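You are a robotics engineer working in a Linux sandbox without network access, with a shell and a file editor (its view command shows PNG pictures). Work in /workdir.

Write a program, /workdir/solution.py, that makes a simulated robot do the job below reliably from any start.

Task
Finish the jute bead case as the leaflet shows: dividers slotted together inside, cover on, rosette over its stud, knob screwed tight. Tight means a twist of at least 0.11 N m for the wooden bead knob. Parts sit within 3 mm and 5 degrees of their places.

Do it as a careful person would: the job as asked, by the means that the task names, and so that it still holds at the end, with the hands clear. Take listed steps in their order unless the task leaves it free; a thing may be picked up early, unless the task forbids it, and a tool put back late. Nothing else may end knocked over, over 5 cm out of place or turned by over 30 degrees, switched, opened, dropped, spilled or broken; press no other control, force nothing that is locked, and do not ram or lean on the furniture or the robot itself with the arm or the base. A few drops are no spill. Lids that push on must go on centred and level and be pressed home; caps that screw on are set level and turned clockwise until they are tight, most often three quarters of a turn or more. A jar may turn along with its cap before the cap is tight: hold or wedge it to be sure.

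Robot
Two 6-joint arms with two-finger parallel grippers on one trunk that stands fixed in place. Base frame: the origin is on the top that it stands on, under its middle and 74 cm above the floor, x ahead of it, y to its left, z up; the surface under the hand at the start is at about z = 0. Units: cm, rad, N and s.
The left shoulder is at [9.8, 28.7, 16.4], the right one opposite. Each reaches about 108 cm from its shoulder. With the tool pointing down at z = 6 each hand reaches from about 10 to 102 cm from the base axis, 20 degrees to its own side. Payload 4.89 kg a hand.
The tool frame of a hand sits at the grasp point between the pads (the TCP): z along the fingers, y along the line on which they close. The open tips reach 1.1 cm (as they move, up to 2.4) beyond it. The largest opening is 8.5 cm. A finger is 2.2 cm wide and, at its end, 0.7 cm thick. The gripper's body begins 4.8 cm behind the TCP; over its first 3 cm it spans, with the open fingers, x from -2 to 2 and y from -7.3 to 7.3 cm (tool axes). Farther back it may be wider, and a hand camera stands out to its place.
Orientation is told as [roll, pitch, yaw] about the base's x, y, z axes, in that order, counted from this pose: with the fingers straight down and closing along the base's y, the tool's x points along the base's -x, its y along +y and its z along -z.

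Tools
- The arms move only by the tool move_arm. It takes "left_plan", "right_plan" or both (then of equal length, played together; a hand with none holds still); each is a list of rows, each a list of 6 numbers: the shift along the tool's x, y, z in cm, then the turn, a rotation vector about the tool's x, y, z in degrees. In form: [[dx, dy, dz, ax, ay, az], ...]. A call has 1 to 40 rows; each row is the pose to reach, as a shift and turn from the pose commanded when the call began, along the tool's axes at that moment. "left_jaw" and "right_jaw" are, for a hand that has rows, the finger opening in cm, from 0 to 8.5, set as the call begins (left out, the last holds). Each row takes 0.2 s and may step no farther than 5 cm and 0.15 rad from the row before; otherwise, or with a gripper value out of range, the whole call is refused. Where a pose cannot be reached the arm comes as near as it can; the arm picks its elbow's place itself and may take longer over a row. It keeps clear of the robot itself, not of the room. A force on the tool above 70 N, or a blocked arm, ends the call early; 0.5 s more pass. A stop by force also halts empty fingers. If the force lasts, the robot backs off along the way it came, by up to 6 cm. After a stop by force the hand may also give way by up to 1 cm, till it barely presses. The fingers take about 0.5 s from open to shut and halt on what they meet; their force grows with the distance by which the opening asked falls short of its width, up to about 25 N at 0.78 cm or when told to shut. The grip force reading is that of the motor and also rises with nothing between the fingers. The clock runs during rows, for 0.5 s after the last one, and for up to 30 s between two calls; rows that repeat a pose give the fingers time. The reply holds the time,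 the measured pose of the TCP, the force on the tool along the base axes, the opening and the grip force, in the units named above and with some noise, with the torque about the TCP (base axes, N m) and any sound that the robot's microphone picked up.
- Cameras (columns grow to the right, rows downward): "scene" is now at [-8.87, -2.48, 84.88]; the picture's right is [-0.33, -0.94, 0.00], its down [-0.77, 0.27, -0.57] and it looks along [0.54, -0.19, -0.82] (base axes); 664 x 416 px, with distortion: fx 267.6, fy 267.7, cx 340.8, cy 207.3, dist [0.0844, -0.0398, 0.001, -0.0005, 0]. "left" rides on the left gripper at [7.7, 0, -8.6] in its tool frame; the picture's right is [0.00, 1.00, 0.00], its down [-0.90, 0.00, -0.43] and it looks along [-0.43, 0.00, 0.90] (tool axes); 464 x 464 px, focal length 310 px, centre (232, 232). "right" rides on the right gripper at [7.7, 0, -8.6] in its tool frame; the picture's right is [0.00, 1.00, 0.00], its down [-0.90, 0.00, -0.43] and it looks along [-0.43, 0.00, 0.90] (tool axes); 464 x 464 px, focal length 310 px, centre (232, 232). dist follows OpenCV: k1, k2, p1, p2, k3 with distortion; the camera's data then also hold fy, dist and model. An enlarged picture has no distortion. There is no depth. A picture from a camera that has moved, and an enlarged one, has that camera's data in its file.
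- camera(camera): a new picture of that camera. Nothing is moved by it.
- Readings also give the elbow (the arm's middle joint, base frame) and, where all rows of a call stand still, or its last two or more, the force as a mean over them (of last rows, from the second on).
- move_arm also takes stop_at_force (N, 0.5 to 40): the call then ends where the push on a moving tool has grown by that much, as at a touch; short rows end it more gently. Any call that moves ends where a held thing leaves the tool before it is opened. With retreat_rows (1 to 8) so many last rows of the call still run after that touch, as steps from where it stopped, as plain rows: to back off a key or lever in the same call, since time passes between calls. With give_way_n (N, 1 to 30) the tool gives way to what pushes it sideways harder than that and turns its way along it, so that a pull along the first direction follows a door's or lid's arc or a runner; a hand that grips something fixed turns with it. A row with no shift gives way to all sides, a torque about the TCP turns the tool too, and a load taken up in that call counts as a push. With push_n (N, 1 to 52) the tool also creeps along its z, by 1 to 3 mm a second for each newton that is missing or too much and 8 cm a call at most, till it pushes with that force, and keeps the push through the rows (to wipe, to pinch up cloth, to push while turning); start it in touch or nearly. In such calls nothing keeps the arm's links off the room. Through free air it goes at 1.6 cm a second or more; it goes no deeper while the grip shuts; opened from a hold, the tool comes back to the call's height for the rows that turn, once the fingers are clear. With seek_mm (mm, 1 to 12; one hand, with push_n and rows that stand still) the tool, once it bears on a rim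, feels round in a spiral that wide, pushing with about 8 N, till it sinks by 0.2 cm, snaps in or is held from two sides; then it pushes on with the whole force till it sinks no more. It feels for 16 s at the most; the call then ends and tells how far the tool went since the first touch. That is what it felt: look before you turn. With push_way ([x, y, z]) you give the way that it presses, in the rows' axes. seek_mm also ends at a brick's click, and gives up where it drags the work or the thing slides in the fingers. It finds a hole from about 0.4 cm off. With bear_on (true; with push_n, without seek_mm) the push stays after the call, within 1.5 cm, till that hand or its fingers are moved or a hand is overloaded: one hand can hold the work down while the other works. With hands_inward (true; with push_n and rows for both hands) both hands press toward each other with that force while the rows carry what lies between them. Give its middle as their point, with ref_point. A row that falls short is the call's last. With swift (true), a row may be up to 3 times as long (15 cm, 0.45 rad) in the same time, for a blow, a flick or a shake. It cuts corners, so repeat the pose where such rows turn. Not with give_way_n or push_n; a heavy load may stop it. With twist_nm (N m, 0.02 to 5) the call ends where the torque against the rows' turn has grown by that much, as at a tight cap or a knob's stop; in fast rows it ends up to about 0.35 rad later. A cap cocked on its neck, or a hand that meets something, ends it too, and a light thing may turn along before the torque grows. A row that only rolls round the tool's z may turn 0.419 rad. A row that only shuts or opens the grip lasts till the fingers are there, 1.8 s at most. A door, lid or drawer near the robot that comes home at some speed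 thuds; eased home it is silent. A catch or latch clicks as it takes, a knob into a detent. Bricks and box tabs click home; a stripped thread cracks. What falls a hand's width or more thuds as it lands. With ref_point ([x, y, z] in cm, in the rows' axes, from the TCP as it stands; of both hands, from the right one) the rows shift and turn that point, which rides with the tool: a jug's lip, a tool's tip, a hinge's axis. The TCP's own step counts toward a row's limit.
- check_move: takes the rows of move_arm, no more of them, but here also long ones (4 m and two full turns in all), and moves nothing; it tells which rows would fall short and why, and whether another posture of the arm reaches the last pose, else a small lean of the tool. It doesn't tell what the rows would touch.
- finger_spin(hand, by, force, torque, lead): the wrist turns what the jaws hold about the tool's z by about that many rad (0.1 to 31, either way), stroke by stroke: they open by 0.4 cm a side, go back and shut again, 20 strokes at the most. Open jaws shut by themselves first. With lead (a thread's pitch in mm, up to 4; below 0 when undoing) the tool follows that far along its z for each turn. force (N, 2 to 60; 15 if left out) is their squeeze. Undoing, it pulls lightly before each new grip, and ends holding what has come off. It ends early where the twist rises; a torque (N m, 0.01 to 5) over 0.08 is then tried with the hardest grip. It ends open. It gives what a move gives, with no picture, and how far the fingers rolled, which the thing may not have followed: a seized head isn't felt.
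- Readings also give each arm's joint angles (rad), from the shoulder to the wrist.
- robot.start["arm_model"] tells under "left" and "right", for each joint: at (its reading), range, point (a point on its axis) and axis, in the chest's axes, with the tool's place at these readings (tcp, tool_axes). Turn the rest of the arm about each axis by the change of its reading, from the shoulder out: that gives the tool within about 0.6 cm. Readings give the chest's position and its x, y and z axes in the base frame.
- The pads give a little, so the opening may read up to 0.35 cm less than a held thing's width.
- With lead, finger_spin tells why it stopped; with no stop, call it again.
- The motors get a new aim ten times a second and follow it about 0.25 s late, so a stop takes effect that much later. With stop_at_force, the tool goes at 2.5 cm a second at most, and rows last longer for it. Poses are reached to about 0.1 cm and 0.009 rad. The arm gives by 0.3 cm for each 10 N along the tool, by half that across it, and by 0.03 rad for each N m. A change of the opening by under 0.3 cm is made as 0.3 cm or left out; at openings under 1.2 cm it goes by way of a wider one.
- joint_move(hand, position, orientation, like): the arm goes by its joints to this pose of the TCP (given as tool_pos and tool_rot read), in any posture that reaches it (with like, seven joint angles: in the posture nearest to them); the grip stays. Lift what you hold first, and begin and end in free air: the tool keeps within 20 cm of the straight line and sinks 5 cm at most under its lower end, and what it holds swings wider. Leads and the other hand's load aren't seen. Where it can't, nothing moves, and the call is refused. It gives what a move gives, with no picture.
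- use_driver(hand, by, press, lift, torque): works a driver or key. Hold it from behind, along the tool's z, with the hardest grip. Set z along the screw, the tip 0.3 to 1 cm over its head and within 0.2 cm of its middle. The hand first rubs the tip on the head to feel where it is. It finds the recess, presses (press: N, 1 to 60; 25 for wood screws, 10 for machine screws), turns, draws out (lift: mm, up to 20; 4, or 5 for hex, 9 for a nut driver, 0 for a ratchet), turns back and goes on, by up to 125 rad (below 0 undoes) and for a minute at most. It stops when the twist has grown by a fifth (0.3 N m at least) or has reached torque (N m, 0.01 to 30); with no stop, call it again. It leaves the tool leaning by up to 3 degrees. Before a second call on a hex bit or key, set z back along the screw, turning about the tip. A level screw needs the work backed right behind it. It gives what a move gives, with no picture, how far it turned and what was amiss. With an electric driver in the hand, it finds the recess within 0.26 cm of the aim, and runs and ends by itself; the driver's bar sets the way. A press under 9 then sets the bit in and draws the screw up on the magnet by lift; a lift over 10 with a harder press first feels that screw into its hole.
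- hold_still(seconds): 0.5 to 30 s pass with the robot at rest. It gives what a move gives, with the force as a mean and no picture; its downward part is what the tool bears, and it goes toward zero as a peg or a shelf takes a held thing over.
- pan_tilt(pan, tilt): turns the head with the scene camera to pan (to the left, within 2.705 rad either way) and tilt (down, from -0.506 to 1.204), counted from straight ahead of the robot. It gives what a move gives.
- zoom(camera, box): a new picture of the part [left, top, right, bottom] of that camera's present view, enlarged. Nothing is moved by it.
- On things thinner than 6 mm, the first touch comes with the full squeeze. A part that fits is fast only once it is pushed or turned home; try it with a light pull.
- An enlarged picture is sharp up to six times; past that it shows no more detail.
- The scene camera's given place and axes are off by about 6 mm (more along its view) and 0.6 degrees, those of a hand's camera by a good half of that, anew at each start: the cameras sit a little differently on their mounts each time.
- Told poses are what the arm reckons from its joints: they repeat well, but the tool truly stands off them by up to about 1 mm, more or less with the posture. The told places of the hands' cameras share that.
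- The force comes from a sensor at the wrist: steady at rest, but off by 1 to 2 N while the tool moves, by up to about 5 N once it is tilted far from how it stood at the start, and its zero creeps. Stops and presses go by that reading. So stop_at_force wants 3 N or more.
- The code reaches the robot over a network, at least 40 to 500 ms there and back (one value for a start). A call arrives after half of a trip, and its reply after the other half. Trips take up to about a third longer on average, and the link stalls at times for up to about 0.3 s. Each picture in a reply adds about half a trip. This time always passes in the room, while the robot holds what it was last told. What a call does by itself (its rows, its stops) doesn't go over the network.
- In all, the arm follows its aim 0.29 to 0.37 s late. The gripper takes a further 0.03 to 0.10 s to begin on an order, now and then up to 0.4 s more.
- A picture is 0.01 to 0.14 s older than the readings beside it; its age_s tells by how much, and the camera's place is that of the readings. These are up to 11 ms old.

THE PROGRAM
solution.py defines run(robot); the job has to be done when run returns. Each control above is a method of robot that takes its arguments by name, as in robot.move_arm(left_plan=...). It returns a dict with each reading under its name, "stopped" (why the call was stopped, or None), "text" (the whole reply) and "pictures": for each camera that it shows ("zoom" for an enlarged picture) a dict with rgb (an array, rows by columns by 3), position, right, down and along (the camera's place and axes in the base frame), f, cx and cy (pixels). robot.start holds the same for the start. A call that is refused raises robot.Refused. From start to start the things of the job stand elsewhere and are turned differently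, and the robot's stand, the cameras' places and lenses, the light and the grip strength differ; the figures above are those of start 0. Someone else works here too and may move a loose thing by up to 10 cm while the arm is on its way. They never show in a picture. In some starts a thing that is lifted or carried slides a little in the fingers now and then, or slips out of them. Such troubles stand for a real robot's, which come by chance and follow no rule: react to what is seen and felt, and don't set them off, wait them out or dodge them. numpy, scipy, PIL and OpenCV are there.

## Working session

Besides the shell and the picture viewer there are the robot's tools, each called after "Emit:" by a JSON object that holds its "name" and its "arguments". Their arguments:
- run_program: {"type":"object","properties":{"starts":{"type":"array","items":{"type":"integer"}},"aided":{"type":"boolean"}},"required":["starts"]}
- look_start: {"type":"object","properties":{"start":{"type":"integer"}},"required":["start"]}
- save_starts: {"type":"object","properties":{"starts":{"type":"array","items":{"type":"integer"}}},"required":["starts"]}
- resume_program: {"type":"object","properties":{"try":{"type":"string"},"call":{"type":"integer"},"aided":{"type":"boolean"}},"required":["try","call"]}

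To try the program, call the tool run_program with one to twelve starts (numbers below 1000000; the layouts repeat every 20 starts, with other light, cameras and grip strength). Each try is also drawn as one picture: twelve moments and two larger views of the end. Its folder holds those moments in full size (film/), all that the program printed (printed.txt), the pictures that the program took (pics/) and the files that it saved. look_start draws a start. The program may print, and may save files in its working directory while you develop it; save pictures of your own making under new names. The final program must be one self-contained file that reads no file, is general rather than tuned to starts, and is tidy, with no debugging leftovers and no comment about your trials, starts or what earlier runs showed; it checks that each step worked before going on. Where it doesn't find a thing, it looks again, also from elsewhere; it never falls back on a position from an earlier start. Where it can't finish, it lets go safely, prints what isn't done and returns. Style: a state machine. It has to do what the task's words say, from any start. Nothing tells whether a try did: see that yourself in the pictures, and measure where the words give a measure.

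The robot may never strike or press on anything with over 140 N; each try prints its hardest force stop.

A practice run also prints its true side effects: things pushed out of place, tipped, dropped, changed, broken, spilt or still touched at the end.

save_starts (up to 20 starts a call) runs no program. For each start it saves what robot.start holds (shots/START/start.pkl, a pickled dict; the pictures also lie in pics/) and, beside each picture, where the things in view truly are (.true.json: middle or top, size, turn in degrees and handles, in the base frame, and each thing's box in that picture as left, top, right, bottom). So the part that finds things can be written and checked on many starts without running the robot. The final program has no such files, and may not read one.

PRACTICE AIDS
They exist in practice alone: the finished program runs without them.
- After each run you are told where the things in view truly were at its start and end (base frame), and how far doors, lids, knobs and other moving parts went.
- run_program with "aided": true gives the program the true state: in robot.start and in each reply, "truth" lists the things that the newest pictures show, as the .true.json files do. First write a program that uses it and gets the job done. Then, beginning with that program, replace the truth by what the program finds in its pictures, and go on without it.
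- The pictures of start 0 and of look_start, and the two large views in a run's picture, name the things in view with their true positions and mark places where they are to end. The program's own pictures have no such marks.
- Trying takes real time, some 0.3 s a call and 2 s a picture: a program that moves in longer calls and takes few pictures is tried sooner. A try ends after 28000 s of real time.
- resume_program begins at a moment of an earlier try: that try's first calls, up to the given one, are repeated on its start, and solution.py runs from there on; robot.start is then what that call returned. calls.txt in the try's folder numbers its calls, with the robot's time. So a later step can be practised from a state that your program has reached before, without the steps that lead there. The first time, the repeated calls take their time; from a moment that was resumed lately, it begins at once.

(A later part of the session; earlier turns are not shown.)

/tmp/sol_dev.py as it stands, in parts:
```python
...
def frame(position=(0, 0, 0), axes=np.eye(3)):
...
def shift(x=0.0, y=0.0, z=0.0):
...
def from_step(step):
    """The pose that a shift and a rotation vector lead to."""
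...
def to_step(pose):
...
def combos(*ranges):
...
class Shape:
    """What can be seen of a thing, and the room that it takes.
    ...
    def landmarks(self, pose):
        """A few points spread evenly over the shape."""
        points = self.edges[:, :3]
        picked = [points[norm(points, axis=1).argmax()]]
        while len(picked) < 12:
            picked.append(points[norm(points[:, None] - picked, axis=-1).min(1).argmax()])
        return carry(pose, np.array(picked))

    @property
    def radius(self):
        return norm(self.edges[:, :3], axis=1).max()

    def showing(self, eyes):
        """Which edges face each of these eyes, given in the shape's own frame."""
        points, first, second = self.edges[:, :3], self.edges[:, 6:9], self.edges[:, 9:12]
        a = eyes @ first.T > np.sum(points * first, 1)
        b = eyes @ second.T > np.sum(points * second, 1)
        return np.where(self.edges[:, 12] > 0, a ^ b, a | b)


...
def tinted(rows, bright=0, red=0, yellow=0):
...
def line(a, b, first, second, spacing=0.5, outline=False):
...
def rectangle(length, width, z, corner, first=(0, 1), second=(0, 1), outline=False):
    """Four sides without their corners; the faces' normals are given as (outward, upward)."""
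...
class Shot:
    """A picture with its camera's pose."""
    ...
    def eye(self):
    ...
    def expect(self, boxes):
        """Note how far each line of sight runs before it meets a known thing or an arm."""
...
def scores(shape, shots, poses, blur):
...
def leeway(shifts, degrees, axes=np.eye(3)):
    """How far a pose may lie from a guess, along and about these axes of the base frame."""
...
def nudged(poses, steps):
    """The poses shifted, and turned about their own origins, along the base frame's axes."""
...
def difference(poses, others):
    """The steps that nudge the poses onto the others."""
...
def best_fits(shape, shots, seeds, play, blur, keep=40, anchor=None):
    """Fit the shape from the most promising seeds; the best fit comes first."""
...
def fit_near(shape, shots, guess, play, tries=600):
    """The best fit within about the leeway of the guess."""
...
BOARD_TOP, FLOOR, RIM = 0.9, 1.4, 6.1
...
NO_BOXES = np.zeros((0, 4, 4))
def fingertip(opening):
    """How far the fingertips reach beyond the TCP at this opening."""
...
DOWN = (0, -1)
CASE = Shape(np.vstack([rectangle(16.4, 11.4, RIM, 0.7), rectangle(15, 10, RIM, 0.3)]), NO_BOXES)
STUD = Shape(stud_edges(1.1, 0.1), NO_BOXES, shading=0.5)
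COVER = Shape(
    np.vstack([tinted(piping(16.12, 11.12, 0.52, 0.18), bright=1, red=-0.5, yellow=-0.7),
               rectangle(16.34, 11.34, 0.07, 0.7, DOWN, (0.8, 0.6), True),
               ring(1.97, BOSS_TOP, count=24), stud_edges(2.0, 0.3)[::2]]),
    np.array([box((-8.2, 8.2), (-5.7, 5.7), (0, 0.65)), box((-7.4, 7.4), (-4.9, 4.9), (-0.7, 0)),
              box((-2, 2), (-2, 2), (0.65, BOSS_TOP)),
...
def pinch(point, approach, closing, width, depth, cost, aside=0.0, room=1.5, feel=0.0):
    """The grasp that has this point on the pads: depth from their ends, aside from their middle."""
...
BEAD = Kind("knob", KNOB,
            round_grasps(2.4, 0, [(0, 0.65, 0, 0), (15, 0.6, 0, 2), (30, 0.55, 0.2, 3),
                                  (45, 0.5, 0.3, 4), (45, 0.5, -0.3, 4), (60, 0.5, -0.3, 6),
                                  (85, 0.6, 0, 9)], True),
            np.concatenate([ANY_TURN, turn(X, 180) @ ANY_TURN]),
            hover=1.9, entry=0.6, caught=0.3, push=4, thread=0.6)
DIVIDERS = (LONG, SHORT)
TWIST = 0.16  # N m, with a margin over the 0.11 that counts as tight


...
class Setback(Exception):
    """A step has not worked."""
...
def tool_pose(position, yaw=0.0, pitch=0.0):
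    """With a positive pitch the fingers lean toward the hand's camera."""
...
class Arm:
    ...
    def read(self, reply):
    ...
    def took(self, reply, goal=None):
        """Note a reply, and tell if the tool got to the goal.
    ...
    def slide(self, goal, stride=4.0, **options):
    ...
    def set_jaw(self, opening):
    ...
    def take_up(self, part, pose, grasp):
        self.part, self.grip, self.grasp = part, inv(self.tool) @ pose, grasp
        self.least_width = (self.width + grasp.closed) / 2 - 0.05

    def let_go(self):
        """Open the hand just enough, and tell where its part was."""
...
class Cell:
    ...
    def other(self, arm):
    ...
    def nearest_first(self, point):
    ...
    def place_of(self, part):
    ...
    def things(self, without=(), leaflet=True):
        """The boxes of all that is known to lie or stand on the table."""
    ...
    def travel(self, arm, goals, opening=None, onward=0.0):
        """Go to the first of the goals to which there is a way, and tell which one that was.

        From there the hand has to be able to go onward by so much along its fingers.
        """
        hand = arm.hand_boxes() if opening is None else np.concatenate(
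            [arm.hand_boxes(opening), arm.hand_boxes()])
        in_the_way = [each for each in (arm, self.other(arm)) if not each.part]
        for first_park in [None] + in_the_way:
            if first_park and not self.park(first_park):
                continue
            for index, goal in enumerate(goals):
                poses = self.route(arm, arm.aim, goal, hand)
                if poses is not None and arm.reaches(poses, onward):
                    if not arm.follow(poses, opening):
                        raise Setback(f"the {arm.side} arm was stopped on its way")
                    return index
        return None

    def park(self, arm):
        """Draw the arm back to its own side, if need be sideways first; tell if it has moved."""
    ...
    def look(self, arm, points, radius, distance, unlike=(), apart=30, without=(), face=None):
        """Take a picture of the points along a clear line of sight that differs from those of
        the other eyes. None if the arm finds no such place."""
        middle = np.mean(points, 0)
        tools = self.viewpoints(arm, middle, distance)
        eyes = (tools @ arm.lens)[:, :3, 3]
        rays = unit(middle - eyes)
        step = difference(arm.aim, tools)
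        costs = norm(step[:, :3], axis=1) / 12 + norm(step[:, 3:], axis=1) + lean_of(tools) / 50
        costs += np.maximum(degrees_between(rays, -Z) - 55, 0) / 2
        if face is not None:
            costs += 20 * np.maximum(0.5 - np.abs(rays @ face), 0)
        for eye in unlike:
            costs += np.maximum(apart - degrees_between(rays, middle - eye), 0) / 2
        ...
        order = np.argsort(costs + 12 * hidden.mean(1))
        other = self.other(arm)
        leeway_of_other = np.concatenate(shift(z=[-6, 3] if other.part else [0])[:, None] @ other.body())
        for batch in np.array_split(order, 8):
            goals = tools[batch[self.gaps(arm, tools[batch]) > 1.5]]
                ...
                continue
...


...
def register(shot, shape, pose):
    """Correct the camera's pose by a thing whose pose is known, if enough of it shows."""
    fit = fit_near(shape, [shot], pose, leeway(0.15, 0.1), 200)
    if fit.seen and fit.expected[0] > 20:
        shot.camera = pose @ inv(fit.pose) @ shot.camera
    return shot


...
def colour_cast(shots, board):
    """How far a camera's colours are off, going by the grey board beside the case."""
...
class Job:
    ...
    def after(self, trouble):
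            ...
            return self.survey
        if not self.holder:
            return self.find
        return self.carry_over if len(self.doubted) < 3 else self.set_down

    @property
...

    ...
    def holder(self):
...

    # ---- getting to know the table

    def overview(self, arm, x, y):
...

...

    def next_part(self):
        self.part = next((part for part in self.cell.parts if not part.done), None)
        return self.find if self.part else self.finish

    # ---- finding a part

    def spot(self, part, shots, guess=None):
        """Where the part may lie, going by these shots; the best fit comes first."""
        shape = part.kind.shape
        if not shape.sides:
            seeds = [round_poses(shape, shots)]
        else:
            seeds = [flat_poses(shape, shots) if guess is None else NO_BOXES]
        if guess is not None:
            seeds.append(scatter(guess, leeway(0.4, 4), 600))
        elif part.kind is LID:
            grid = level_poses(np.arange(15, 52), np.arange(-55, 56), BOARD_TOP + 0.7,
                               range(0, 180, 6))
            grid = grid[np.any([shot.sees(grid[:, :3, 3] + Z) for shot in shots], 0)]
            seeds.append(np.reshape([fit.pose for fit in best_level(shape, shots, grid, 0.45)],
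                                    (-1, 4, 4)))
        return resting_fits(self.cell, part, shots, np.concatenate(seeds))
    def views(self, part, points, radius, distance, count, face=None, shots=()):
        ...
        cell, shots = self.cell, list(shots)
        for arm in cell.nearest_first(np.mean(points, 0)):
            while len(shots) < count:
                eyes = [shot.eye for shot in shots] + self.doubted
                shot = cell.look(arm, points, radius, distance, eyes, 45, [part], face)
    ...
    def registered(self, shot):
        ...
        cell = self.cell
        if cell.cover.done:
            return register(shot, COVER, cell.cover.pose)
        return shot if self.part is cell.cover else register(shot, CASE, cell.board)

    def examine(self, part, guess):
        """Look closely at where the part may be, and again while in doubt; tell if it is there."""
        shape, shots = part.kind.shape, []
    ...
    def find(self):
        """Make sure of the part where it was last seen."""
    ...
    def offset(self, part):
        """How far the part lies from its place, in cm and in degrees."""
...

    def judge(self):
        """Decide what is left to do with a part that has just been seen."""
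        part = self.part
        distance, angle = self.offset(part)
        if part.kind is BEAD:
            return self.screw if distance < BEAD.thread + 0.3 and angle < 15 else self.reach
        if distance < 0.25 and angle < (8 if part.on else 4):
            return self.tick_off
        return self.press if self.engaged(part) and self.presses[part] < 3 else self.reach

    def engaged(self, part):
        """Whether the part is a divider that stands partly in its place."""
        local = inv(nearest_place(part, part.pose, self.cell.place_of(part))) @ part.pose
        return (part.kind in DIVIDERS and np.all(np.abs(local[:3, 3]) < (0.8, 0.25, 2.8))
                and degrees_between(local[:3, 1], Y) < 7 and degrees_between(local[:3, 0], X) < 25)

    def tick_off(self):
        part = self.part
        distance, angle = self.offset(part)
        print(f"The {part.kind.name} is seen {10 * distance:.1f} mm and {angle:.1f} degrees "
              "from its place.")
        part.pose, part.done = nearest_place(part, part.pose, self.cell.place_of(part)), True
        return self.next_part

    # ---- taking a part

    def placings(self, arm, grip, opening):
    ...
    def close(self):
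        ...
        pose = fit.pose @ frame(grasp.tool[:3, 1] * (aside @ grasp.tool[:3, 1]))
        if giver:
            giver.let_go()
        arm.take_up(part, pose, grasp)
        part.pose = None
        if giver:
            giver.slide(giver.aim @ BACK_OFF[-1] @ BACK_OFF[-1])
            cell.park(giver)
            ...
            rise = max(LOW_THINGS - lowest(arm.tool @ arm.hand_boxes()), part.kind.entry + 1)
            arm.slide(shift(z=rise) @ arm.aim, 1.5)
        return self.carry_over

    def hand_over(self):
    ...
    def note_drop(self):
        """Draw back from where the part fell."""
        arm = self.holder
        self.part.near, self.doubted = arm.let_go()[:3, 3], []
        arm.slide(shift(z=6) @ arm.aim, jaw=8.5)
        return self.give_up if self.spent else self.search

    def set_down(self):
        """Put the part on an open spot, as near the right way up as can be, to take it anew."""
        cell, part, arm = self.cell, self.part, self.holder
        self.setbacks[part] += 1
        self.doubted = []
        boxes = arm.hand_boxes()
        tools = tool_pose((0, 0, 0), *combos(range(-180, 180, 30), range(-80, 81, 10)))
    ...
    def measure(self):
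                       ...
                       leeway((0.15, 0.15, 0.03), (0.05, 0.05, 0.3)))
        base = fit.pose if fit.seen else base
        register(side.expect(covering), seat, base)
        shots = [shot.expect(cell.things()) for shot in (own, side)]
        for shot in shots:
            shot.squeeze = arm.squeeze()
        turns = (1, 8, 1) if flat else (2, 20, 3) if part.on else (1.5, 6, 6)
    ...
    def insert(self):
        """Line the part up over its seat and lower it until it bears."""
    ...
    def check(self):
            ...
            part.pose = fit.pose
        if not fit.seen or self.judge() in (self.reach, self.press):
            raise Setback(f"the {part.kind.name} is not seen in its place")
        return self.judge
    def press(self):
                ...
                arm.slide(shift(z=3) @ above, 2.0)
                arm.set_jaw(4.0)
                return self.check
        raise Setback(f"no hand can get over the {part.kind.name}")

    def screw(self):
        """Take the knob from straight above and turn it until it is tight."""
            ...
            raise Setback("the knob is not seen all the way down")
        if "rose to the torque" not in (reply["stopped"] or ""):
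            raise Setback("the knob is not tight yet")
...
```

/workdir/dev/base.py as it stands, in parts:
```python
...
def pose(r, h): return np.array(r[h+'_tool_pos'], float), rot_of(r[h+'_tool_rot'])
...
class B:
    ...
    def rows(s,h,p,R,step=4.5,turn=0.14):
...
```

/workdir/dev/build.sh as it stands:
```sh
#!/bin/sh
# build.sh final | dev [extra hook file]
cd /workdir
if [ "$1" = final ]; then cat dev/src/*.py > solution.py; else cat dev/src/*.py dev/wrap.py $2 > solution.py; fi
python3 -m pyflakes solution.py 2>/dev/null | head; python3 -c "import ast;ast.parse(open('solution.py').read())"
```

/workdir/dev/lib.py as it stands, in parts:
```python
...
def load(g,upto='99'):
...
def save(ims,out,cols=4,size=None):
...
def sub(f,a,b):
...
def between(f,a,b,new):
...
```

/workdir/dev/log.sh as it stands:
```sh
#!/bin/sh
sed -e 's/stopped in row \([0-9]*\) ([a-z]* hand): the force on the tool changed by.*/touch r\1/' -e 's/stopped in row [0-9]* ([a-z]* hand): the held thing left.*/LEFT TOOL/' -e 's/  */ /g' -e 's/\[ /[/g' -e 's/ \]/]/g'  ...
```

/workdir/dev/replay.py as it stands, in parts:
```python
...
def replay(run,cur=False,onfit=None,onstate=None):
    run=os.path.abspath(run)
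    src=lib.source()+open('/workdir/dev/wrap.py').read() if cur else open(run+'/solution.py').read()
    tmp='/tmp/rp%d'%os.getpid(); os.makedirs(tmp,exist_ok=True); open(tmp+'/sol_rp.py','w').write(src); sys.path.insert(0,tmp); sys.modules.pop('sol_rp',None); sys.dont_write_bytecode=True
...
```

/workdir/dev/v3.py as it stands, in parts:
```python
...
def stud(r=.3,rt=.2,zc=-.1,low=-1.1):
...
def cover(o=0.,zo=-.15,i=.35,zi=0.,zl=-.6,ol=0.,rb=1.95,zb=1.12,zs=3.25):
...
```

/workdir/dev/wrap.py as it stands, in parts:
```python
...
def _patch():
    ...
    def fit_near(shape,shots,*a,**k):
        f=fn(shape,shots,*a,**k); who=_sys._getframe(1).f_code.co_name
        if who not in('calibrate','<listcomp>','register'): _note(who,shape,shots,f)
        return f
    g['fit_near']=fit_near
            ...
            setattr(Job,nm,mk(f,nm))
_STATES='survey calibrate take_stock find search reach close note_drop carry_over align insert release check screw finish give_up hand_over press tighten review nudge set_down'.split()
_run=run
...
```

```bash
cd /workdir && cat > /tmp/e.py <<'E'
import sys; sys.path.insert(0,'dev')
from lib import sub,between
between('60','def calibrate(shots, board):','def colour_cast','''def mounted(shots, mount):
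    for shot in shots:
        shot.camera = shot.told @ mount
    return shots


def reconcile(views, board):
    """The camera's mount and the board's pose that agree best with these views of the case."""
    guess = frame((*board[:2, 3], 0), board[:3, :3])
    spread = np.array([0.5] * 3 + [0.008] * 3 + [2, 2, 0.03, 0.001, 0.001, 0.1])

    def poses(x):
        return from_step(x[:6]), nudged(guess, x[6:])

    def misfit(x):
        mount, board = poses(x)
        return np.concatenate([root @ difference(told @ mount @ seen, board)
                               for told, seen, root in views] + [x / spread])

    return poses(least_squares(misfit, np.zeros(12)).x)


def calibrate(shots, board):
    """The camera's true place on its mount, and the board's pose, from views of the case.

    The rim's edges are easily mistaken for each other, so at first any view may be left out.
    """
    mount = np.eye(4)
    for play, tries, count in ((leeway(0.8, (1, 1, 2)), 2000, 3), (leeway(0.1, 0.3), 600, 4)):
        fits = [(shot, fit_near(CASE, [shot], board, play, tries)) for shot in mounted(shots, mount)]
        views = [(shot.told, inv(shot.camera) @ fit.pose, np.linalg.cholesky(fit.information).T)
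                 for shot, fit in fits if fit.support > 0.75 and fit.expected[0] > 50]
        if len(views) < 3:
            raise Setback("the case was not seen well enough to calibrate a camera")
        choices = itertools.combinations(views, min(count, len(views)))
        mount, board = max((reconcile(some, board) for some in choices),
                           key=lambda it: scores(CASE, mounted(shots, it[0]), it[1][None], 0.07))
    return mount, board


''')
sub('70','''            arm.cast = colour_cast([shot.expect(cell.things()) for shot in shots], board)
            boards.append(board)
''','''            shots = [shot.expect(cell.things()) for shot in mounted(shots, arm.mount)]
            arm.cast = colour_cast(shots, board)
            boards.append(board)
        if norm(difference(*boards)[:3]) > 0.3:
            raise Setback("the two cameras disagree on where the case is")
''')
E
python3 /tmp/e.py; cat > dev/cal2.py <<'E'
import sys; sys.path.insert(0,'dev')
import lib,pickle,time
lib.load(globals())
D=pickle.load(open('data/cal.pk','rb')); rng=np.random.default_rng(1)
for run,d in D.items():
    out=[]; t=time.time()
    for side in('right','left'):
        shots=[Shot(p).expect(NO_BOXES) for cal,c,p in d['pics'] if cal and c==side]
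        for g in (d['guess'],frame(np.append(np.array(d['true']['centre'][:2])+rng.choice([-.9,.9],2),0),d['guess'][:3,:3])):
            m,b=calibrate(shots,g); out.append('%.2f/%.1f'%(norm(b[:2,3]-d['true']['centre'][:2]),np.degrees(norm(to_step(m)[3:]))))
    print(run[5:],*out,'%.0fs'%(time.time()-t))
E
python3 dev/cal2.py
```

```text
021_start10 0.08/0.3 0.08/0.3 0.06/0.1 0.06/0.2 7s
021_start11 0.04/0.3 0.04/0.3 0.02/0.3 0.02/0.3 7s
021_start2 0.04/0.1 0.04/0.1 0.05/0.4 0.05/0.4 7s
021_start4 0.05/0.1 0.05/0.1 0.14/0.4 0.14/0.4 7s
021_start5 0.03/0.2 0.03/0.2 0.05/0.1 0.05/0.2 7s
021_start6 0.04/0.3 0.04/0.3 0.06/0.1 0.06/0.1 7s
022_start12 0.03/0.4 0.03/0.4 0.08/0.5 0.08/0.5 7s
022_start13 0.51/1.3 0.03/0.3 0.04/0.3 0.04/0.3 7s
022_start14 0.02/0.2 0.02/0.2 0.03/0.1 0.03/0.1 7s
022_start15 0.08/0.4 0.08/0.4 0.09/0.2 0.09/0.2 7s
022_start16 0.04/0.0 0.04/0.0 0.06/0.3 0.06/0.4 7s
022_start17 0.07/0.6 0.07/0.6 0.01/0.3 0.01/0.3 7s
022_start18 0.07/0.3 0.07/0.3 0.07/0.1 0.07/0.1 7s
022_start19 0.01/0.1 0.01/0.1 0.06/0.3 0.06/0.3 18s
```

```bash
cd /workdir && cat > /tmp/e.py <<'E'
import sys; sys.path.insert(0,'dev')
from lib import sub,between
sub('20','''    for out, along, far, half in ((X, Y, length, width), (Y, X, width, length)):
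        for side in (out, -out):
            middle, span = side * far / 2 + Z * z, along * (half / 2 - corner)
            rows.append(line(middle - span, middle + span, side * first[0] + Z * first[1],
                             side * second[0] + Z * second[1], 0.7, outline))
''','''    for out, far, across in zip((X, -X, Y, -Y), (length, length, width, width),
                                (width, width, length, length)):
        middle, span = out * far / 2 + Z * z, np.cross(Z, out) * (across / 2 - corner)
        rows.append(line(middle - span, middle + span, out * first[0] + Z * first[1],
                         out * second[0] + Z * second[1], 0.7, outline))
''')
E
python3 /tmp/e.py; cat > dev/cal3.py <<'E'
import sys; sys.path.insert(0,'dev')
import lib,pickle,time
lib.load(globals())
D=pickle.load(open('data/cal.pk','rb'))
T=replace(CASE,edges=np.vstack([tinted(rectangle(16.4, 11.4, RIM, 0.7),bright=1), tinted(rectangle(15, 10, RIM, 0.3),bright=-1)]))
P=replace(CASE,edges=tinted(CASE.edges))
for run,d in D.items():
    true=frame(np.append(d['true']['centre'][:2],0),d['guess'][:3,:3]); R=[]
    for cal,c,p in d['pics']:
        if not cal: continue
        s=Shot(p).expect(NO_BOXES); row=[]
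        f=fit_near(T,[s],true,leeway(.5,(1,1,2)),2000)
        for sh in(P,T):
            a=best_fits(sh,[s],f.pose[None],leeway(.1,.3),.07)[0]
            al=best_fits(sh,[s],f.pose@shift(*combos((-.7,0,.7),(-.7,0,.7))),leeway(.3,1),.1)
            al=[g for g in al if norm((g.pose-a.pose)[:3,3])>.4]
            row+=[a.support,al[0].score/a.score if al else 0]
        R.append(row)
    R=np.array(R); print(run[5:],'plain sup %.2f..%.2f alias %.2f | tinted sup %.2f..%.2f alias %.2f'%(R[:,0].min(),R[:,0].max(),R[:,1].max(),R[:,2].min(),R[:,2].max(),R[:,3].max()))
E
python3 dev/cal3.py
```

```text
021_start10 plain sup 1.17..1.30 alias 0.84 | tinted sup 1.17..1.30 alias 0.57
021_start11 plain sup 1.22..1.41 alias 0.84 | tinted sup 1.22..1.41 alias 0.56
021_start2 plain sup 1.20..1.41 alias 0.87 | tinted sup 1.20..1.41 alias 0.58
021_start4 plain sup 1.21..1.42 alias 0.89 | tinted sup 1.21..1.42 alias 0.67
021_start5 plain sup 1.29..1.46 alias 1.02 | tinted sup 1.29..1.46 alias 0.57
021_start6 plain sup 1.26..1.41 alias 0.84 | tinted sup 1.26..1.41 alias 0.70
022_start12 plain sup 1.18..1.33 alias 0.86 | tinted sup 1.18..1.33 alias 0.57
022_start13 plain sup 1.25..1.43 alias 0.87 | tinted sup 1.25..1.43 alias 0.60
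022_start14 plain sup 1.15..1.34 alias 0.82 | tinted sup 1.14..1.34 alias 0.60
022_start15 plain sup 1.15..1.36 alias 0.87 | tinted sup 1.15..1.36 alias 0.57
022_start16 plain sup 1.18..1.38 alias 0.99 | tinted sup 1.17..1.38 alias 0.73
022_start17 plain sup 1.18..1.37 alias 0.98 | tinted sup 1.18..1.37 alias 0.63
022_start18 plain sup 1.28..1.40 alias 0.92 | tinted sup 1.28..1.40 alias 0.65
022_start19 plain sup 1.13..1.39 alias 0.97 | tinted sup 1.13..1.39 alias 0.58
```

```bash
cd /workdir && cat > /tmp/e.py <<'E'
import sys; sys.path.insert(0,'dev')
from lib import sub,between
sub('30','''CASE = Shape(np.vstack([rectangle(16.4, 11.4, RIM, 0.7), rectangle(15, 10, RIM, 0.3)]), NO_BOXES)
''','''CASE = Shape(np.vstack([tinted(rectangle(16.4, 11.4, RIM, 0.7), bright=1),
                        tinted(rectangle(15, 10, RIM, 0.3), bright=-1)]), NO_BOXES, clarity=0.7)
''')
sub('50','''        in_the_way = [each for each in (arm, self.other(arm)) if not each.part]
        for first_park in [None] + in_the_way:
''','''        other = self.other(arm)
        for first_park in (None, arm) if other.part else (None, other, arm):
''')
sub('70','''        if not self.holder:
            return self.find
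        return self.carry_over if len(self.doubted) < 3 else self.set_down
''','''        if self.holder and len(self.doubted) >= 3:
            return self.set_down
        return self.review if self.holder or self.part.done else self.find
''')
sub('70','''    # ---- getting to know the table
''','''    @property
    def due(self):
        """The first part that is not in its place."""
        return next((part for part in self.cell.parts if not part.done), None)

    # ---- getting to know the table
''')
between('70','''    def next_part(self):''','''    # ---- finding a part''','''    def next_part(self):
        if self.holder:
            self.part = self.holder.part
            return self.carry_over if self.part is self.due else self.set_down
        self.part = self.due
        return self.find if self.part else self.finish

    def review(self):
        """Make sure that what has been put in its place is still there, as far as it shows."""
        cell = self.cell
        shots = self.views(None, CASE.landmarks(cell.board), 11, 25, 2)
        for part in cell.parts:
            if part.done and (part.kind in DIVIDERS) != cell.cover.done:
                fit = fit_near(part.kind.shape, [shot.expect(cell.things([part])) for shot in shots],
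                               part.pose, leeway(0.1, 1), 200)
                if not (fit.seen or self.examine(part, part.pose) and self.offset(part)[0] < 0.4):
                    self.part, part.done = part, False
                    raise Setback(f"the {part.kind.name} has left its place")
        return self.next_part

''')
sub('70','''        for arm in cell.nearest_first(np.mean(points, 0)):
            while len(shots) < count:
''','''        for arm in cell.nearest_first(np.mean(points, 0)):
            while len(shots) < count and not arm.part:
''')
between('70','''    def judge(self):''','''    def engaged(self''','''    def judge(self):
        """Decide what is left to do with a part that has just been seen."""
        cell, part = self.cell, self.part
        distance, angle = self.offset(part)
        if part is not self.due:
            part.done = distance < 1
            return (self.unscrew if part.kind is BEAD else self.reach) if part.done else self.next_part
        if part.kind is BEAD:
            return self.screw if distance < BEAD.thread + 0.3 and angle < 15 else self.reach
        if distance < 0.25 and angle < (8 if part.on else 4):
            return self.tick_off
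        if self.engaged(part) and self.presses[part] < 3:
            return self.press
        later = cell.parts[cell.parts.index(part):]
        if any(each.done and each.kind is not part.kind for each in later):
            return self.make_way
        return self.reach

    def make_way(self):
        """Turn to the last part that was put on, which has to come off for an earlier one."""
        for part in self.cell.parts:
            if part.done:
                self.part, part.pose = part, self.cell.place_of(part)
        return self.find

''')
sub('70','''self.cell.place_of(part)), True
        return self.next_part
''','''self.cell.place_of(part)), True
        return self.review if self.due in (self.cell.cover, None) else self.next_part
''')
sub('70','''        part.pose = None
        if giver:
            giver.slide''','''        if giver:
            giver.slide''')
sub('40','''        self.least_width = (self.width + grasp.closed) / 2 - 0.05
''','''        self.least_width = (self.width + grasp.closed) / 2 - 0.05
        part.pose, part.done = None, False
''')
sub('70','''            arm.slide(shift(z=rise) @ arm.aim, 1.5)
        return self.carry_over
''','''            arm.slide(shift(z=rise) @ arm.aim, 1.5)
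        return self.next_part
''')
sub('70','''        arm = self.holder
        self.part.near, self.doubted = arm.let_go()[:3, 3], []
''','''        arm = self.holder
        self.part, self.doubted = arm.part, []
        self.part.near = arm.let_go()[:3, 3]
''')
sub('70','''        cell, part, arm = self.cell, self.part, self.holder
        self.setbacks[part] += 1
        self.doubted = []
''','''        cell, arm, self.doubted = self.cell, self.holder, []
        part = self.part = arm.part
        self.setbacks[part] += 1
''')
sub('70','''        if not fit.seen or self.judge() in (self.reach, self.press):
''','''        if not fit.seen or self.judge() not in (self.tick_off, self.screw):
''')
sub('70','''        base = fit.pose if fit.seen else base
        register(side.expect(covering), seat, base)
''','''        base = fit.pose if fit.seen else base
        if not register(side.expect(covering), seat, base) and not fit.seen:
            self.doubted.append(side.eye)
            raise Setback(f"the place for the {part.kind.name} is not seen")
''')
sub('60','''    """Correct the camera's pose by a thing whose pose is known, if enough of it shows."""''','''    """Correct the camera's pose by a thing whose pose is known; tell if that thing is seen."""''')
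sub('60','''        shot.camera = pose @ inv(fit.pose) @ shot.camera
    return shot
''','''        shot.camera = pose @ inv(fit.pose) @ shot.camera
    return fit.seen
''')
sub('70','''        if cell.cover.done:
            return register(shot, COVER, cell.cover.pose)
        return shot if self.part is cell.cover else register(shot, CASE, cell.board)
''','''        if cell.cover.done:
            register(shot, COVER, cell.cover.pose)
        elif self.part is not cell.cover:
            register(shot, CASE, cell.board)
        return shot
''')
between('70','''    def screw(self):''','''        arm.set_jaw(4.0)
        arm.slide(shift(z=5)''','''    def spin(self, way, torque):
        """Take the knob from straight above and turn it until that stops; tell how it stopped."""
        cell, part = self.cell, self.part
        centre = np.append(cell.place_of(part)[:2, 3], part.pose[2, 3])
        tool = frame(centre) @ FROM_ABOVE.tool
        for arm in cell.nearest_first(centre):
            cell.park(cell.other(arm))
            if cell.travel(arm, [shift(z=3) @ tool], FROM_ABOVE.opening, 3) is not None:
                break
        else:
            raise Setback("no hand can get over the knob")
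        self.arm = arm
        arm.slide(tool, 0.4, stop_at_force=5)
        for _ in range(5):
            reply = self.robot.finger_spin(hand=arm.side, by=25 * way, force=15, torque=torque,
                                           lead=way * PITCH)
            arm.took(reply)
            if reply["stopped"]:
                break
        return reply["stopped"] or ""

    def unscrew(self):
        """Take the knob off the stud."""
        self.spin(-1, 3 * TWIST)
        part, arm = self.part, self.arm
        holding = arm.width < FROM_ABOVE.width + 0.2
        if holding:
            arm.take_up(part, arm.tool @ inv(FROM_ABOVE.tool), FROM_ABOVE)
        arm.slide(shift(z=5) @ arm.aim, 0.5)
        if not holding:
            raise Setback("the knob did not come off")
        return self.set_down

    def screw(self):
        """Turn the knob until it is tight, and see that it has gone all the way down."""
        stop = self.spin(1, TWIST)
        cell, part, arm = self.cell, self.part, self.arm
''')
sub('70','''not in (reply["stopped"] or ""):''','not in stop:')
sub('30','''TWIST = 0.16  # N m, with a margin over the 0.11 that counts as tight
''','''FROM_ABOVE = pinch((0, 0, 0), -Z, Y, 2.4, 0.6, 0)  # the grasp for turning the knob
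PITCH = 1.0  # mm
TWIST = 0.16  # N m, with a margin over the 0.11 that counts as tight
''')
sub('dev/wrap.py',"review nudge set_down","review unscrew make_way set_down")
sub('dev/wrap.py',"""who=_sys._getframe(1).f_code.co_name
""","""who=_sys._getframe(1).f_code.co_name
        if who=='<genexpr>': who=_sys._getframe(2).f_code.co_name
""")
E
python3 /tmp/e.py && python3 - <<'E'
import sys; sys.path.insert(0,'dev')
import lib; lib.load(globals()); print(FROM_ABOVE.tool, tool_pose(Z*(fingertip(2.4)-.6)))
E
python3 dev/cal2.py | cut -c1-60 | awk '{printf "%s %s %s %s %s; ", $1,$2,$3,$4,$5}'; python3 dev/resume.py runs/022_start13 screw 7 1
```

```text
[[-1.     0.    -0.     0.   ]
 [ 0.     1.    -0.     0.   ]
 [ 0.     0.    -1.     1.794]
 [ 0.     0.     0.     1.   ]] [[-1.     0.     0.     0.   ]
 [ 0.     1.     0.     0.   ]
 [ 0.     0.    -1.     1.794]
 [ 0.     0.     0.     1.   ]]
021_start10 0.08/0.3 0.08/0.3 0.06/0.1 0.06/0.1; 021_start11 0.04/0.3 0.04/0.3 0.02/0.3 0.02/0.3; 021_start2 0.04/0.1 0.04/0.1 0.05/0.4 0.05/0.4; 021_start4 0.05/0.1 0.05/0.1 0.14/0.4 0.14/0.4; 021_start5 0.03/0.2 0.03/0.2 0.05/0.2 0.05/0.2; 021_start6 0.04/0.3 0.04/0.3 0.06/0.1 0.06/0.1; 022_start12 0.03/0.4 0.03/0.4 0.08/0.5 0.08/0.5; 022_start13 0.03/0.3 0.03/0.3 0.04/0.3 0.04/0.3; 022_start14 0.02/0.2 0.02/0.2 0.03/0.1 0.03/0.1; 022_start15 0.08/0.4 0.08/0.4 0.09/0.2 0.09/0.2; 022_start16 0.04/0.0 0.04/0.0 0.06/0.3 0.06/0.4; 022_start17 0.07/0.6 0.07/0.6 0.01/0.3 0.01/0.3; 022_start18 0.07/0.3 0.07/0.3 0.07/0.1 0.07/0.1; 022_start19 0.01/0.1 0.01/0.1 0.06/0.3 0.06/0.3; resume runs/022_start13 call 292 (offset 0 )
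```

Emit:
{"name": "resume_program", "arguments": {"try": "runs/022_start13", "call": 292, "aided": true}}

```text
start 13: the program ran to its end; ended at 1226 s after 142 calls; force stops 0; side effects: none; picture: runs/023_start13/film.png
truly, at the start (base frame, cm): long card divider middle [32.5, 9.0, 2.8], turned 0.0 degrees; long card divider middle [32.5, 14.5, 2.8], turned 0.0 degrees; short card divider middle [32.5, 20.0, 2.8], turned 0.0 degrees; short card divider middle [32.5, 25.5, 2.8], turned 0.0 degrees; short card divider middle [32.5, 31.0, 2.8], turned 0.0 degrees; bead case cover middle [32.5, -26.0, 3.2], turned -90.0 degrees; pierced rosette middle [22.9, -39.5, 1.4], turned -134.0 degrees; wooden bead knob middle [21.9, -29.4, 1.9], turned 147.0 degrees; bead case leaflet middle [58.3, 8.7, 13.3], turned -83.0 degrees; jute bead case middle [32.5, -4.5, 3.5], turned -90.0 degrees; project board middle [32.5, -4.5, 1.4], turned -90.0 degrees
truly, at the end (base frame, cm): long card divider middle [34.2, -4.4, 3.3], turned -90.0 degrees; long card divider middle [30.8, -4.4, 3.3], turned -90.0 degrees; short card divider middle [32.5, -8.2, 3.3], turned 0.0 degrees; short card divider middle [32.5, -4.4, 3.3], turned -1.0 degrees; short card divider middle [32.5, -0.6, 3.3], turned 0.0 degrees; bead case cover middle [32.4, -4.4, 7.7], turned -90.0 degrees; pierced rosette middle [32.4, -4.4, 8.3], turned -134.0 degrees; wooden bead knob middle [32.4, -4.4, 9.8], turned 29.0 degrees; bead case leaflet middle [58.3, 8.7, 13.3], turned -83.0 degrees; jute bead case middle [32.5, -4.4, 3.5], turned -90.0 degrees
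setbacks 1 | The bead case is finished.
```

```bash
cd /workdir; W=230 dev/log.sh runs/023_start13 | grep -v "check right\|check left" | cut -c1-230
```

```text
[screw]  #4 finger_spin right [32.48, -4.5, 11.56] F [0.6, -0.2, 0.2] w 3.53 the twist at the wrist rose to the torque asked for fingers rolled: 0.14 | strokes: 2 | stopped: the twist at the wrist rose to the torque asked for
 #12 f0 spot [36, 14, 11, 6, 4, 3] knob x2 sup 0.80 st 0.03 [32 32]/[59 59] sc 36 [32.44 -4.48 9.88] tilt 0.5 yaw 91.2 ERR [-0.06 0.02 0.08] T 0 yaw 172
 #15 f1 spot [59, 11, 10, 4, 3, 1] knob x3 sup 0.83 st 0.04 [25 31 47]/[59 59 67] sc 59 [32.45 -4.49 9.81] tilt 1.4 yaw 87.4 ERR [-0.05 0.01 0.01] T 0 yaw 172
The knob has been tightened to 0.16 N m.
The knob is seen 0.8 mm and 1.4 degrees from its place.
[review]  #21 f2 review cover x2 sup 1.10 st 0.00 [100 116]/[170 195] sc 110 [32.52 -4.49 7.7] tilt 0.4 yaw 89.6 ERR [0.02 0.01 -0.] T 0 yaw -91
 #21 f3 review rosette x2 sup 0.38 st 0.74 [8 5]/[35 34] UNSEEN sc -13 [32.5 -4.51 8.36] tilt 0.0 yaw 149.2 ERR [2.4 -3.31 0.56] T 14 yaw -100
 #27 f4 spot [22, 20, 10, 9, 0, 0] rosette x2 sup 0.88 st 0.00 [36 12]/[78 27] sc 22 [30.02 -1.14 7.8] tilt 13.8 yaw 1.3 ERR [-0.08 0.06 -0.] T 14 yaw -100
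 #33 f5 spot [52, 23, 21, 7, 4, 2] rosette x2 sup 1.07 st 0.00 [50 52]/[91 94] sc 52 [29.94 -1.2 7.99] tilt 14.5 yaw 2.7 ERR [-0.16 0. 0.19] T 14 yaw -100
Setback: the rosette has left its place
[find]  #37 f6 spot [56, 21, 6, 4, 4, 2] rosette x2 sup 1.10 st 0.00 [54 52]/[94 91] sc 56 [29.94 -1.18 7.99] tilt 15.4 yaw -45.4 ERR [-0.16 0.02 0.19] T 14 yaw -100
[make_way] [find]  #41 f7 spot [48, 18, 10, 7, 6, 4] knob x2 sup 0.95 st 0.03 [34 46]/[56 66] sc 49 [32.46 -4.47 9.78] tilt 2.5 yaw 92.9 ERR [-0.04 0.03 -0.02] T 0 yaw 172
[unscrew]  #45 finger_spin right [32.42, -4.45, 11.83] F [0.4, 0.4, -0.2] w 3.57 fingers rolled: -15.882 | strokes: 6
 #46 finger_spin right [32.48, -4.38, 12.36] F [0.1, 0.8, -0.5] w 3.53 fingers rolled: -12.566 | strokes: 5
 #47 finger_spin right [32.4, -4.38, 13.08] F [0.7, -0.4, -0.4] w 2.29 it has come off its thread and is still held fingers rolled: -9.425 | strokes: 4 | stopped: it has come off its thread and is still held
 #53 right [28.03, -23.94, 4.06] F [1.1, 0.1, 0.9] w 2.29 touch r7
[find]  #59 f8 spot [58] knob x2 sup 1.08 st 0.05 [44 48]/[59 67] sc 58 [27.99 -23.96 1.93] tilt 179.0 yaw 174.4 ERR [-0.01 0.04 0.03] T 0 yaw 30
[find]  #65 f9 spot [46, 20, 6, 4, 2, 0] rosette x2 sup 0.97 st 0.00 [48 49]/[96 98] sc 47 [29.9 -1.08 7.94] tilt 15.7 yaw -46.2 ERR [0.1 -0.08 0.14] T 14 yaw -99
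[reach] [close]  #68 f10 close rosette x1 sup 0.91 st 0.00 [45]/[96] sc 19 [29.82 -1.08 7.94] tilt 15.7 yaw -53.9 ERR [0.02 -0.08 0.14] T 14 yaw -99
[carry_over] [align]  #79 f11 measure stud x1 sup 1.13 st 0.00 [24]/[36] sc 17 [32.32 -4.49 7.71] tilt 0.0 yaw 90.3 ERR [-0.08 -0.09 0.01] T 0 yaw -90
 #79 f12 measure rosette x2 sup 1.03 st 0.00 [55 41]/[92 86] sc 48 [34.86 -2.2 11.61] tilt 1.9 yaw -90.1 ERR [-0.04 -0. 0.01] T 1 yaw -134
 #79 f13 measure rosette x2 sup 1.04 st 0.00 [55 41]/[91 86] sc 48 [34.86 -2.2 11.61] tilt 2.1 yaw -90.2 ERR [-0.04 0. 0.01] T 1 yaw -134
[insert]  #83 right [32.4, -4.52, 10.39] F [0.6, 0.0, -0.8] w 4.33 touch r20
[release] [check]  #87 f14 check rosette x2 sup 0.81 st 0.00 [35 33]/[79 83] sc 26 [32.46 -4.51 8.46] tilt 1.2 yaw -90.2 ERR [0.06 -0.01 0.06] T 0 yaw -134
 #87 f15 check rosette x2 sup 0.81 st 0.00 [35 33]/[79 83] sc 26 [32.46 -4.51 8.45] tilt 1.1 yaw -90.1 ERR [0.06 -0.01 0.05] T 0 yaw -134
The rosette is seen 1.2 mm and 1.2 degrees from its place.
[find]  #93 f16 spot [43] knob x2 sup 0.93 st 0.16 [31 45]/[59 61] sc 43 [27.97 -24.02 1.89] tilt 176.9 yaw -135.5 ERR [-0.03 -0.02 -0.01] T 0 yaw 30
[reach] [close]  #96 f17 close knob x1 sup 1.13 st 0.00 [45]/[59] sc 25 [28.03 -23.97 1.89] tilt 177.0 yaw -2.7 ERR [0.03 0.03 -0.01] T 0 yaw 30
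[carry_over] [align]  #107 f18 measure stud x1 sup 1.08 st 0.00 [24]/[37] sc 16 [32.37 -4.46 7.71] tilt 0.0 yaw 90.3 ERR [-0.03 -0.06 0.01] T 0 yaw -90
 #107 f19 measure knob x2 sup 1.08 st 0.00 [41 41]/[58 54] sc 54 [34.29 -3.4 12.4] tilt 177.3 yaw 15.3 ERR [-0.01 -0. 0.] T 3 yaw 48
 #107 f20 measure knob x2 sup 1.08 st 0.00 [40 41]/[57 54] sc 54 [34.29 -3.4 12.4] tilt 177.2 yaw 15.2 ERR [-0.01 0. 0.] T 3 yaw 48
[insert]  #110 right [32.31, -4.52, 12.15] F [0.9, 0.1, 0.6] w 2.39 touch r13
[release] [check]  #114 f21 check knob x2 sup 0.93 st 0.02 [40 37]/[63 59] sc 49 [32.47 -4.47 10.43] tilt 179.6 yaw 15.2 ERR [0.07 0.03 0.03] T 0 yaw 48
 #114 f22 check knob x2 sup 0.93 st 0.02 [41 37]/[64 59] sc 49 [32.47 -4.47 10.43] tilt 179.8 yaw 15.2 ERR [0.07 0.03 0.03] T 0 yaw 48
[screw]  #120 finger_spin right [32.34, -4.48, 11.99] F [1.1, -0.2, -0.6] w 3.59 fingers rolled: 17.628 | strokes: 7
 #121 finger_spin right [32.39, -4.42, 11.76] F [0.5, 0.0, -0.1] w 3.57 fingers rolled: 15.708 | strokes: 6
 #122 finger_spin right [32.41, -4.39, 11.68] F [0.3, -0.7, -1.1] w 3.59 the twist at the wrist rose to the torque asked for fingers rolled: 4.573 | strokes: 4 | stopped: the twist at the wrist rose to the torque asked for
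 #128 f23 spot [27, 11, 8, 8, -2] knob x2 sup 0.70 st 0.03 [25 31]/[59 59] sc 28 [32.49 -4.46 9.78] tilt 1.5 yaw 90.9 ERR [0.09 -0.06 -0.02] T 0 yaw 29
 #131 f24 spot [43, 1, -10, -14] knob x3 sup 0.71 st 0.02 [23 30 32]/[59 59 59] sc 43 [32.51 -4.47 9.79] tilt 1.6 yaw 90.1 ERR [0.11 -0.07 -0.01] T 0 yaw 29
 #134 f25 spot [71, 62, 6, 1] knob x4 sup 0.79 st 0.01 [26 27 29 47]/[59 59 59 67] sc 71 [32.5 -4.46 9.79] tilt 1.4 yaw 90.8 ERR [0.1 -0.06 -0.01] T 0 yaw 29
The knob has been tightened to 0.16 N m.
The knob is seen 0.6 mm and 1.4 degrees from its place.
[review]  #140 f26 review cover x2 sup 1.05 st 0.00 [115 94]/[199 170] sc 103 [32.54 -4.48 7.71] tilt 0.2 yaw 90.7 ERR [0.14 -0.08 0.01] T 0 yaw -90
 #140 f27 review rosette x2 sup 1.04 st 0.00 [18 19]/[37 32] sc 22 [32.48 -4.53 8.36] tilt 0.1 yaw -90.1 ERR [0.08 -0.13 0.06] T 0 yaw -134
 #140 f28 review knob x2 sup 0.88 st 0.00 [36 35]/[59 59] sc 48 [32.55 -4.49 9.79] tilt 0.1 yaw 126.1 ERR [0.15 -0.09 -0.01] T 0 yaw 29
[finish] The bead case is finished.
```

```bash
cd /workdir && python3 - <<'E'
import pickle,glob
for run in sorted(glob.glob('runs/01[78]*')+glob.glob('runs/02*')):
    st,calls=pickle.load(open(run+'/calls.pkl','rb')); T=[t for n,k,r in calls if not isinstance(r,str) for t in r.get('truth',[]) if 'knob' in t['name']]
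    if T: print(run[5:],T[0]['tilt'],'->',T[-1]['tilt'],T[-1]['centre'][2],'max',max(t['tilt'] for t in T),end='; ')
print(T[-1])
E
ls shots | head -30 | tr '\n' ' '; ls pics | wc -l; ls pics | grep -i leaf
```

```text
017_start2 90 -> 90 1.1 max 90; 017_start8 90 -> 180 9.8 max 180; 018_start0 27 -> 0 9.8 max 27; 018_start2 90 -> 90 1.1 max 90; 018_start3 29 -> 0 9.8 max 29; 020_start2 90 -> 90 1.1 max 90; 020_start4 0 -> 0 1.9 max 0; 020_start5 0 -> 90 2.0 max 90; 020_start6 0 -> 0 1.9 max 0; 021_start10 0 -> 0 9.8 max 1; 021_start11 0 -> 0 9.8 max 1; 021_start2 90 -> 180 9.8 max 180; 021_start4 0 -> 0 9.8 max 3; 021_start5 0 -> 0 9.8 max 1; 021_start6 0 -> 0 9.8 max 1; 022_start12 29 -> 0 9.8 max 29; 022_start13 0 -> 0 9.8 max 1; 022_start14 90 -> 90 1.1 max 90; 022_start15 0 -> 0 1.9 max 0; 022_start16 0 -> 0 9.8 max 0; 022_start17 0 -> 0 9.8 max 1; 022_start18 0 -> 0 9.8 max 1; 022_start19 28 -> 0 9.8 max 29; 023_start13 0 -> 0 9.8 max 3; {'name': 'wooden bead knob', 'centre': [32.4, -4.4, 9.8], 'size': [2.4, 2.3, 2.0], 'yaw': 29.0, 'tilt': 0, 'foot_top_z': [8.8, 10.8]}
0 1 10 11 12 13 14 15 16 17 18 19 2 3 4 5 6 7 8 9 6
```

```bash
cd /workdir && ls runs/021_start2/pics/*.png | tail -3; ls runs/021_start10/pics/*.png | tail -3; grep -l '"scene"' dev/ex*.py dev/base.py | head; ls runs/002_start1 runs/003_start1 runs/002_start1/pics 2>/dev/null | head -30; cat shots/2/pics/*.true.json | python3 -c "
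import sys,re
s=sys.stdin.read(); print(len(s)); i=s.find('knob'); print(s[i-30:i+400].replace('\n','').replace('  ',''))"
python3 - <<'E'
import glob,cv2,sys
sys.path.insert(0,'dev'); import lib
ims=[cv2.imread(f)[...,::-1] for r in('021_start2','021_start10') for f in sorted(glob.glob(f'runs/{r}/pics/*.png'))[-2:]]
lib.save(ims,'pics/a.png',4,380)
E
```

```text
runs/021_start2/pics/308_zoom.png
runs/021_start2/pics/324_zoom.png
runs/021_start2/pics/327_zoom.png
runs/021_start10/pics/291_zoom.png
runs/021_start10/pics/306_zoom.png
runs/021_start10/pics/309_zoom.png
runs/002_start1:
pics

runs/002_start1/pics:
000_scene.png

runs/003_start1:
calls.txt
film.png
printed.txt
solution.py
4507
 3.0]}, {"name": "wooden bead knob", "centre": [19.1, -29.5, 1.1], "size": [2.4, 2.3, 2.0], "yaw": 86.0, "tilt": 90, "foot_top_z": [-0.5, 2.8]}, {"name": "bead case leaflet", "centre": [59.3, -6.5, 13.3], "size": [42.0, 19.3, 26.5], "yaw": -100.0, "tilt": 0, "foot_top_z": [0.0, 26.5], "box": [0, 68, 87, 246]}, {"name": "jute bead case", "centre": [32.5, -4.5, 3.5], "size": [16.4, 11.4, 5.2], "yaw": -90.0, "tilt": 0, "foot_top_
```

View /workdir/pics/a.png

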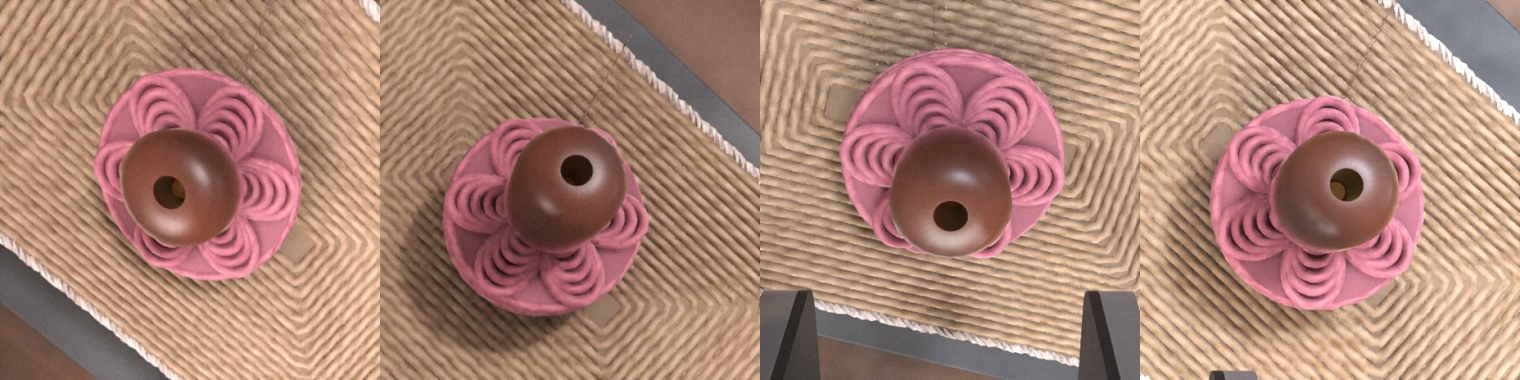

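```bash
cd /workdir && dev/build.sh dev; df -h /workdir | tail -1
```

```text
/dev/vda        252G  2.5G   79G   3% /
```

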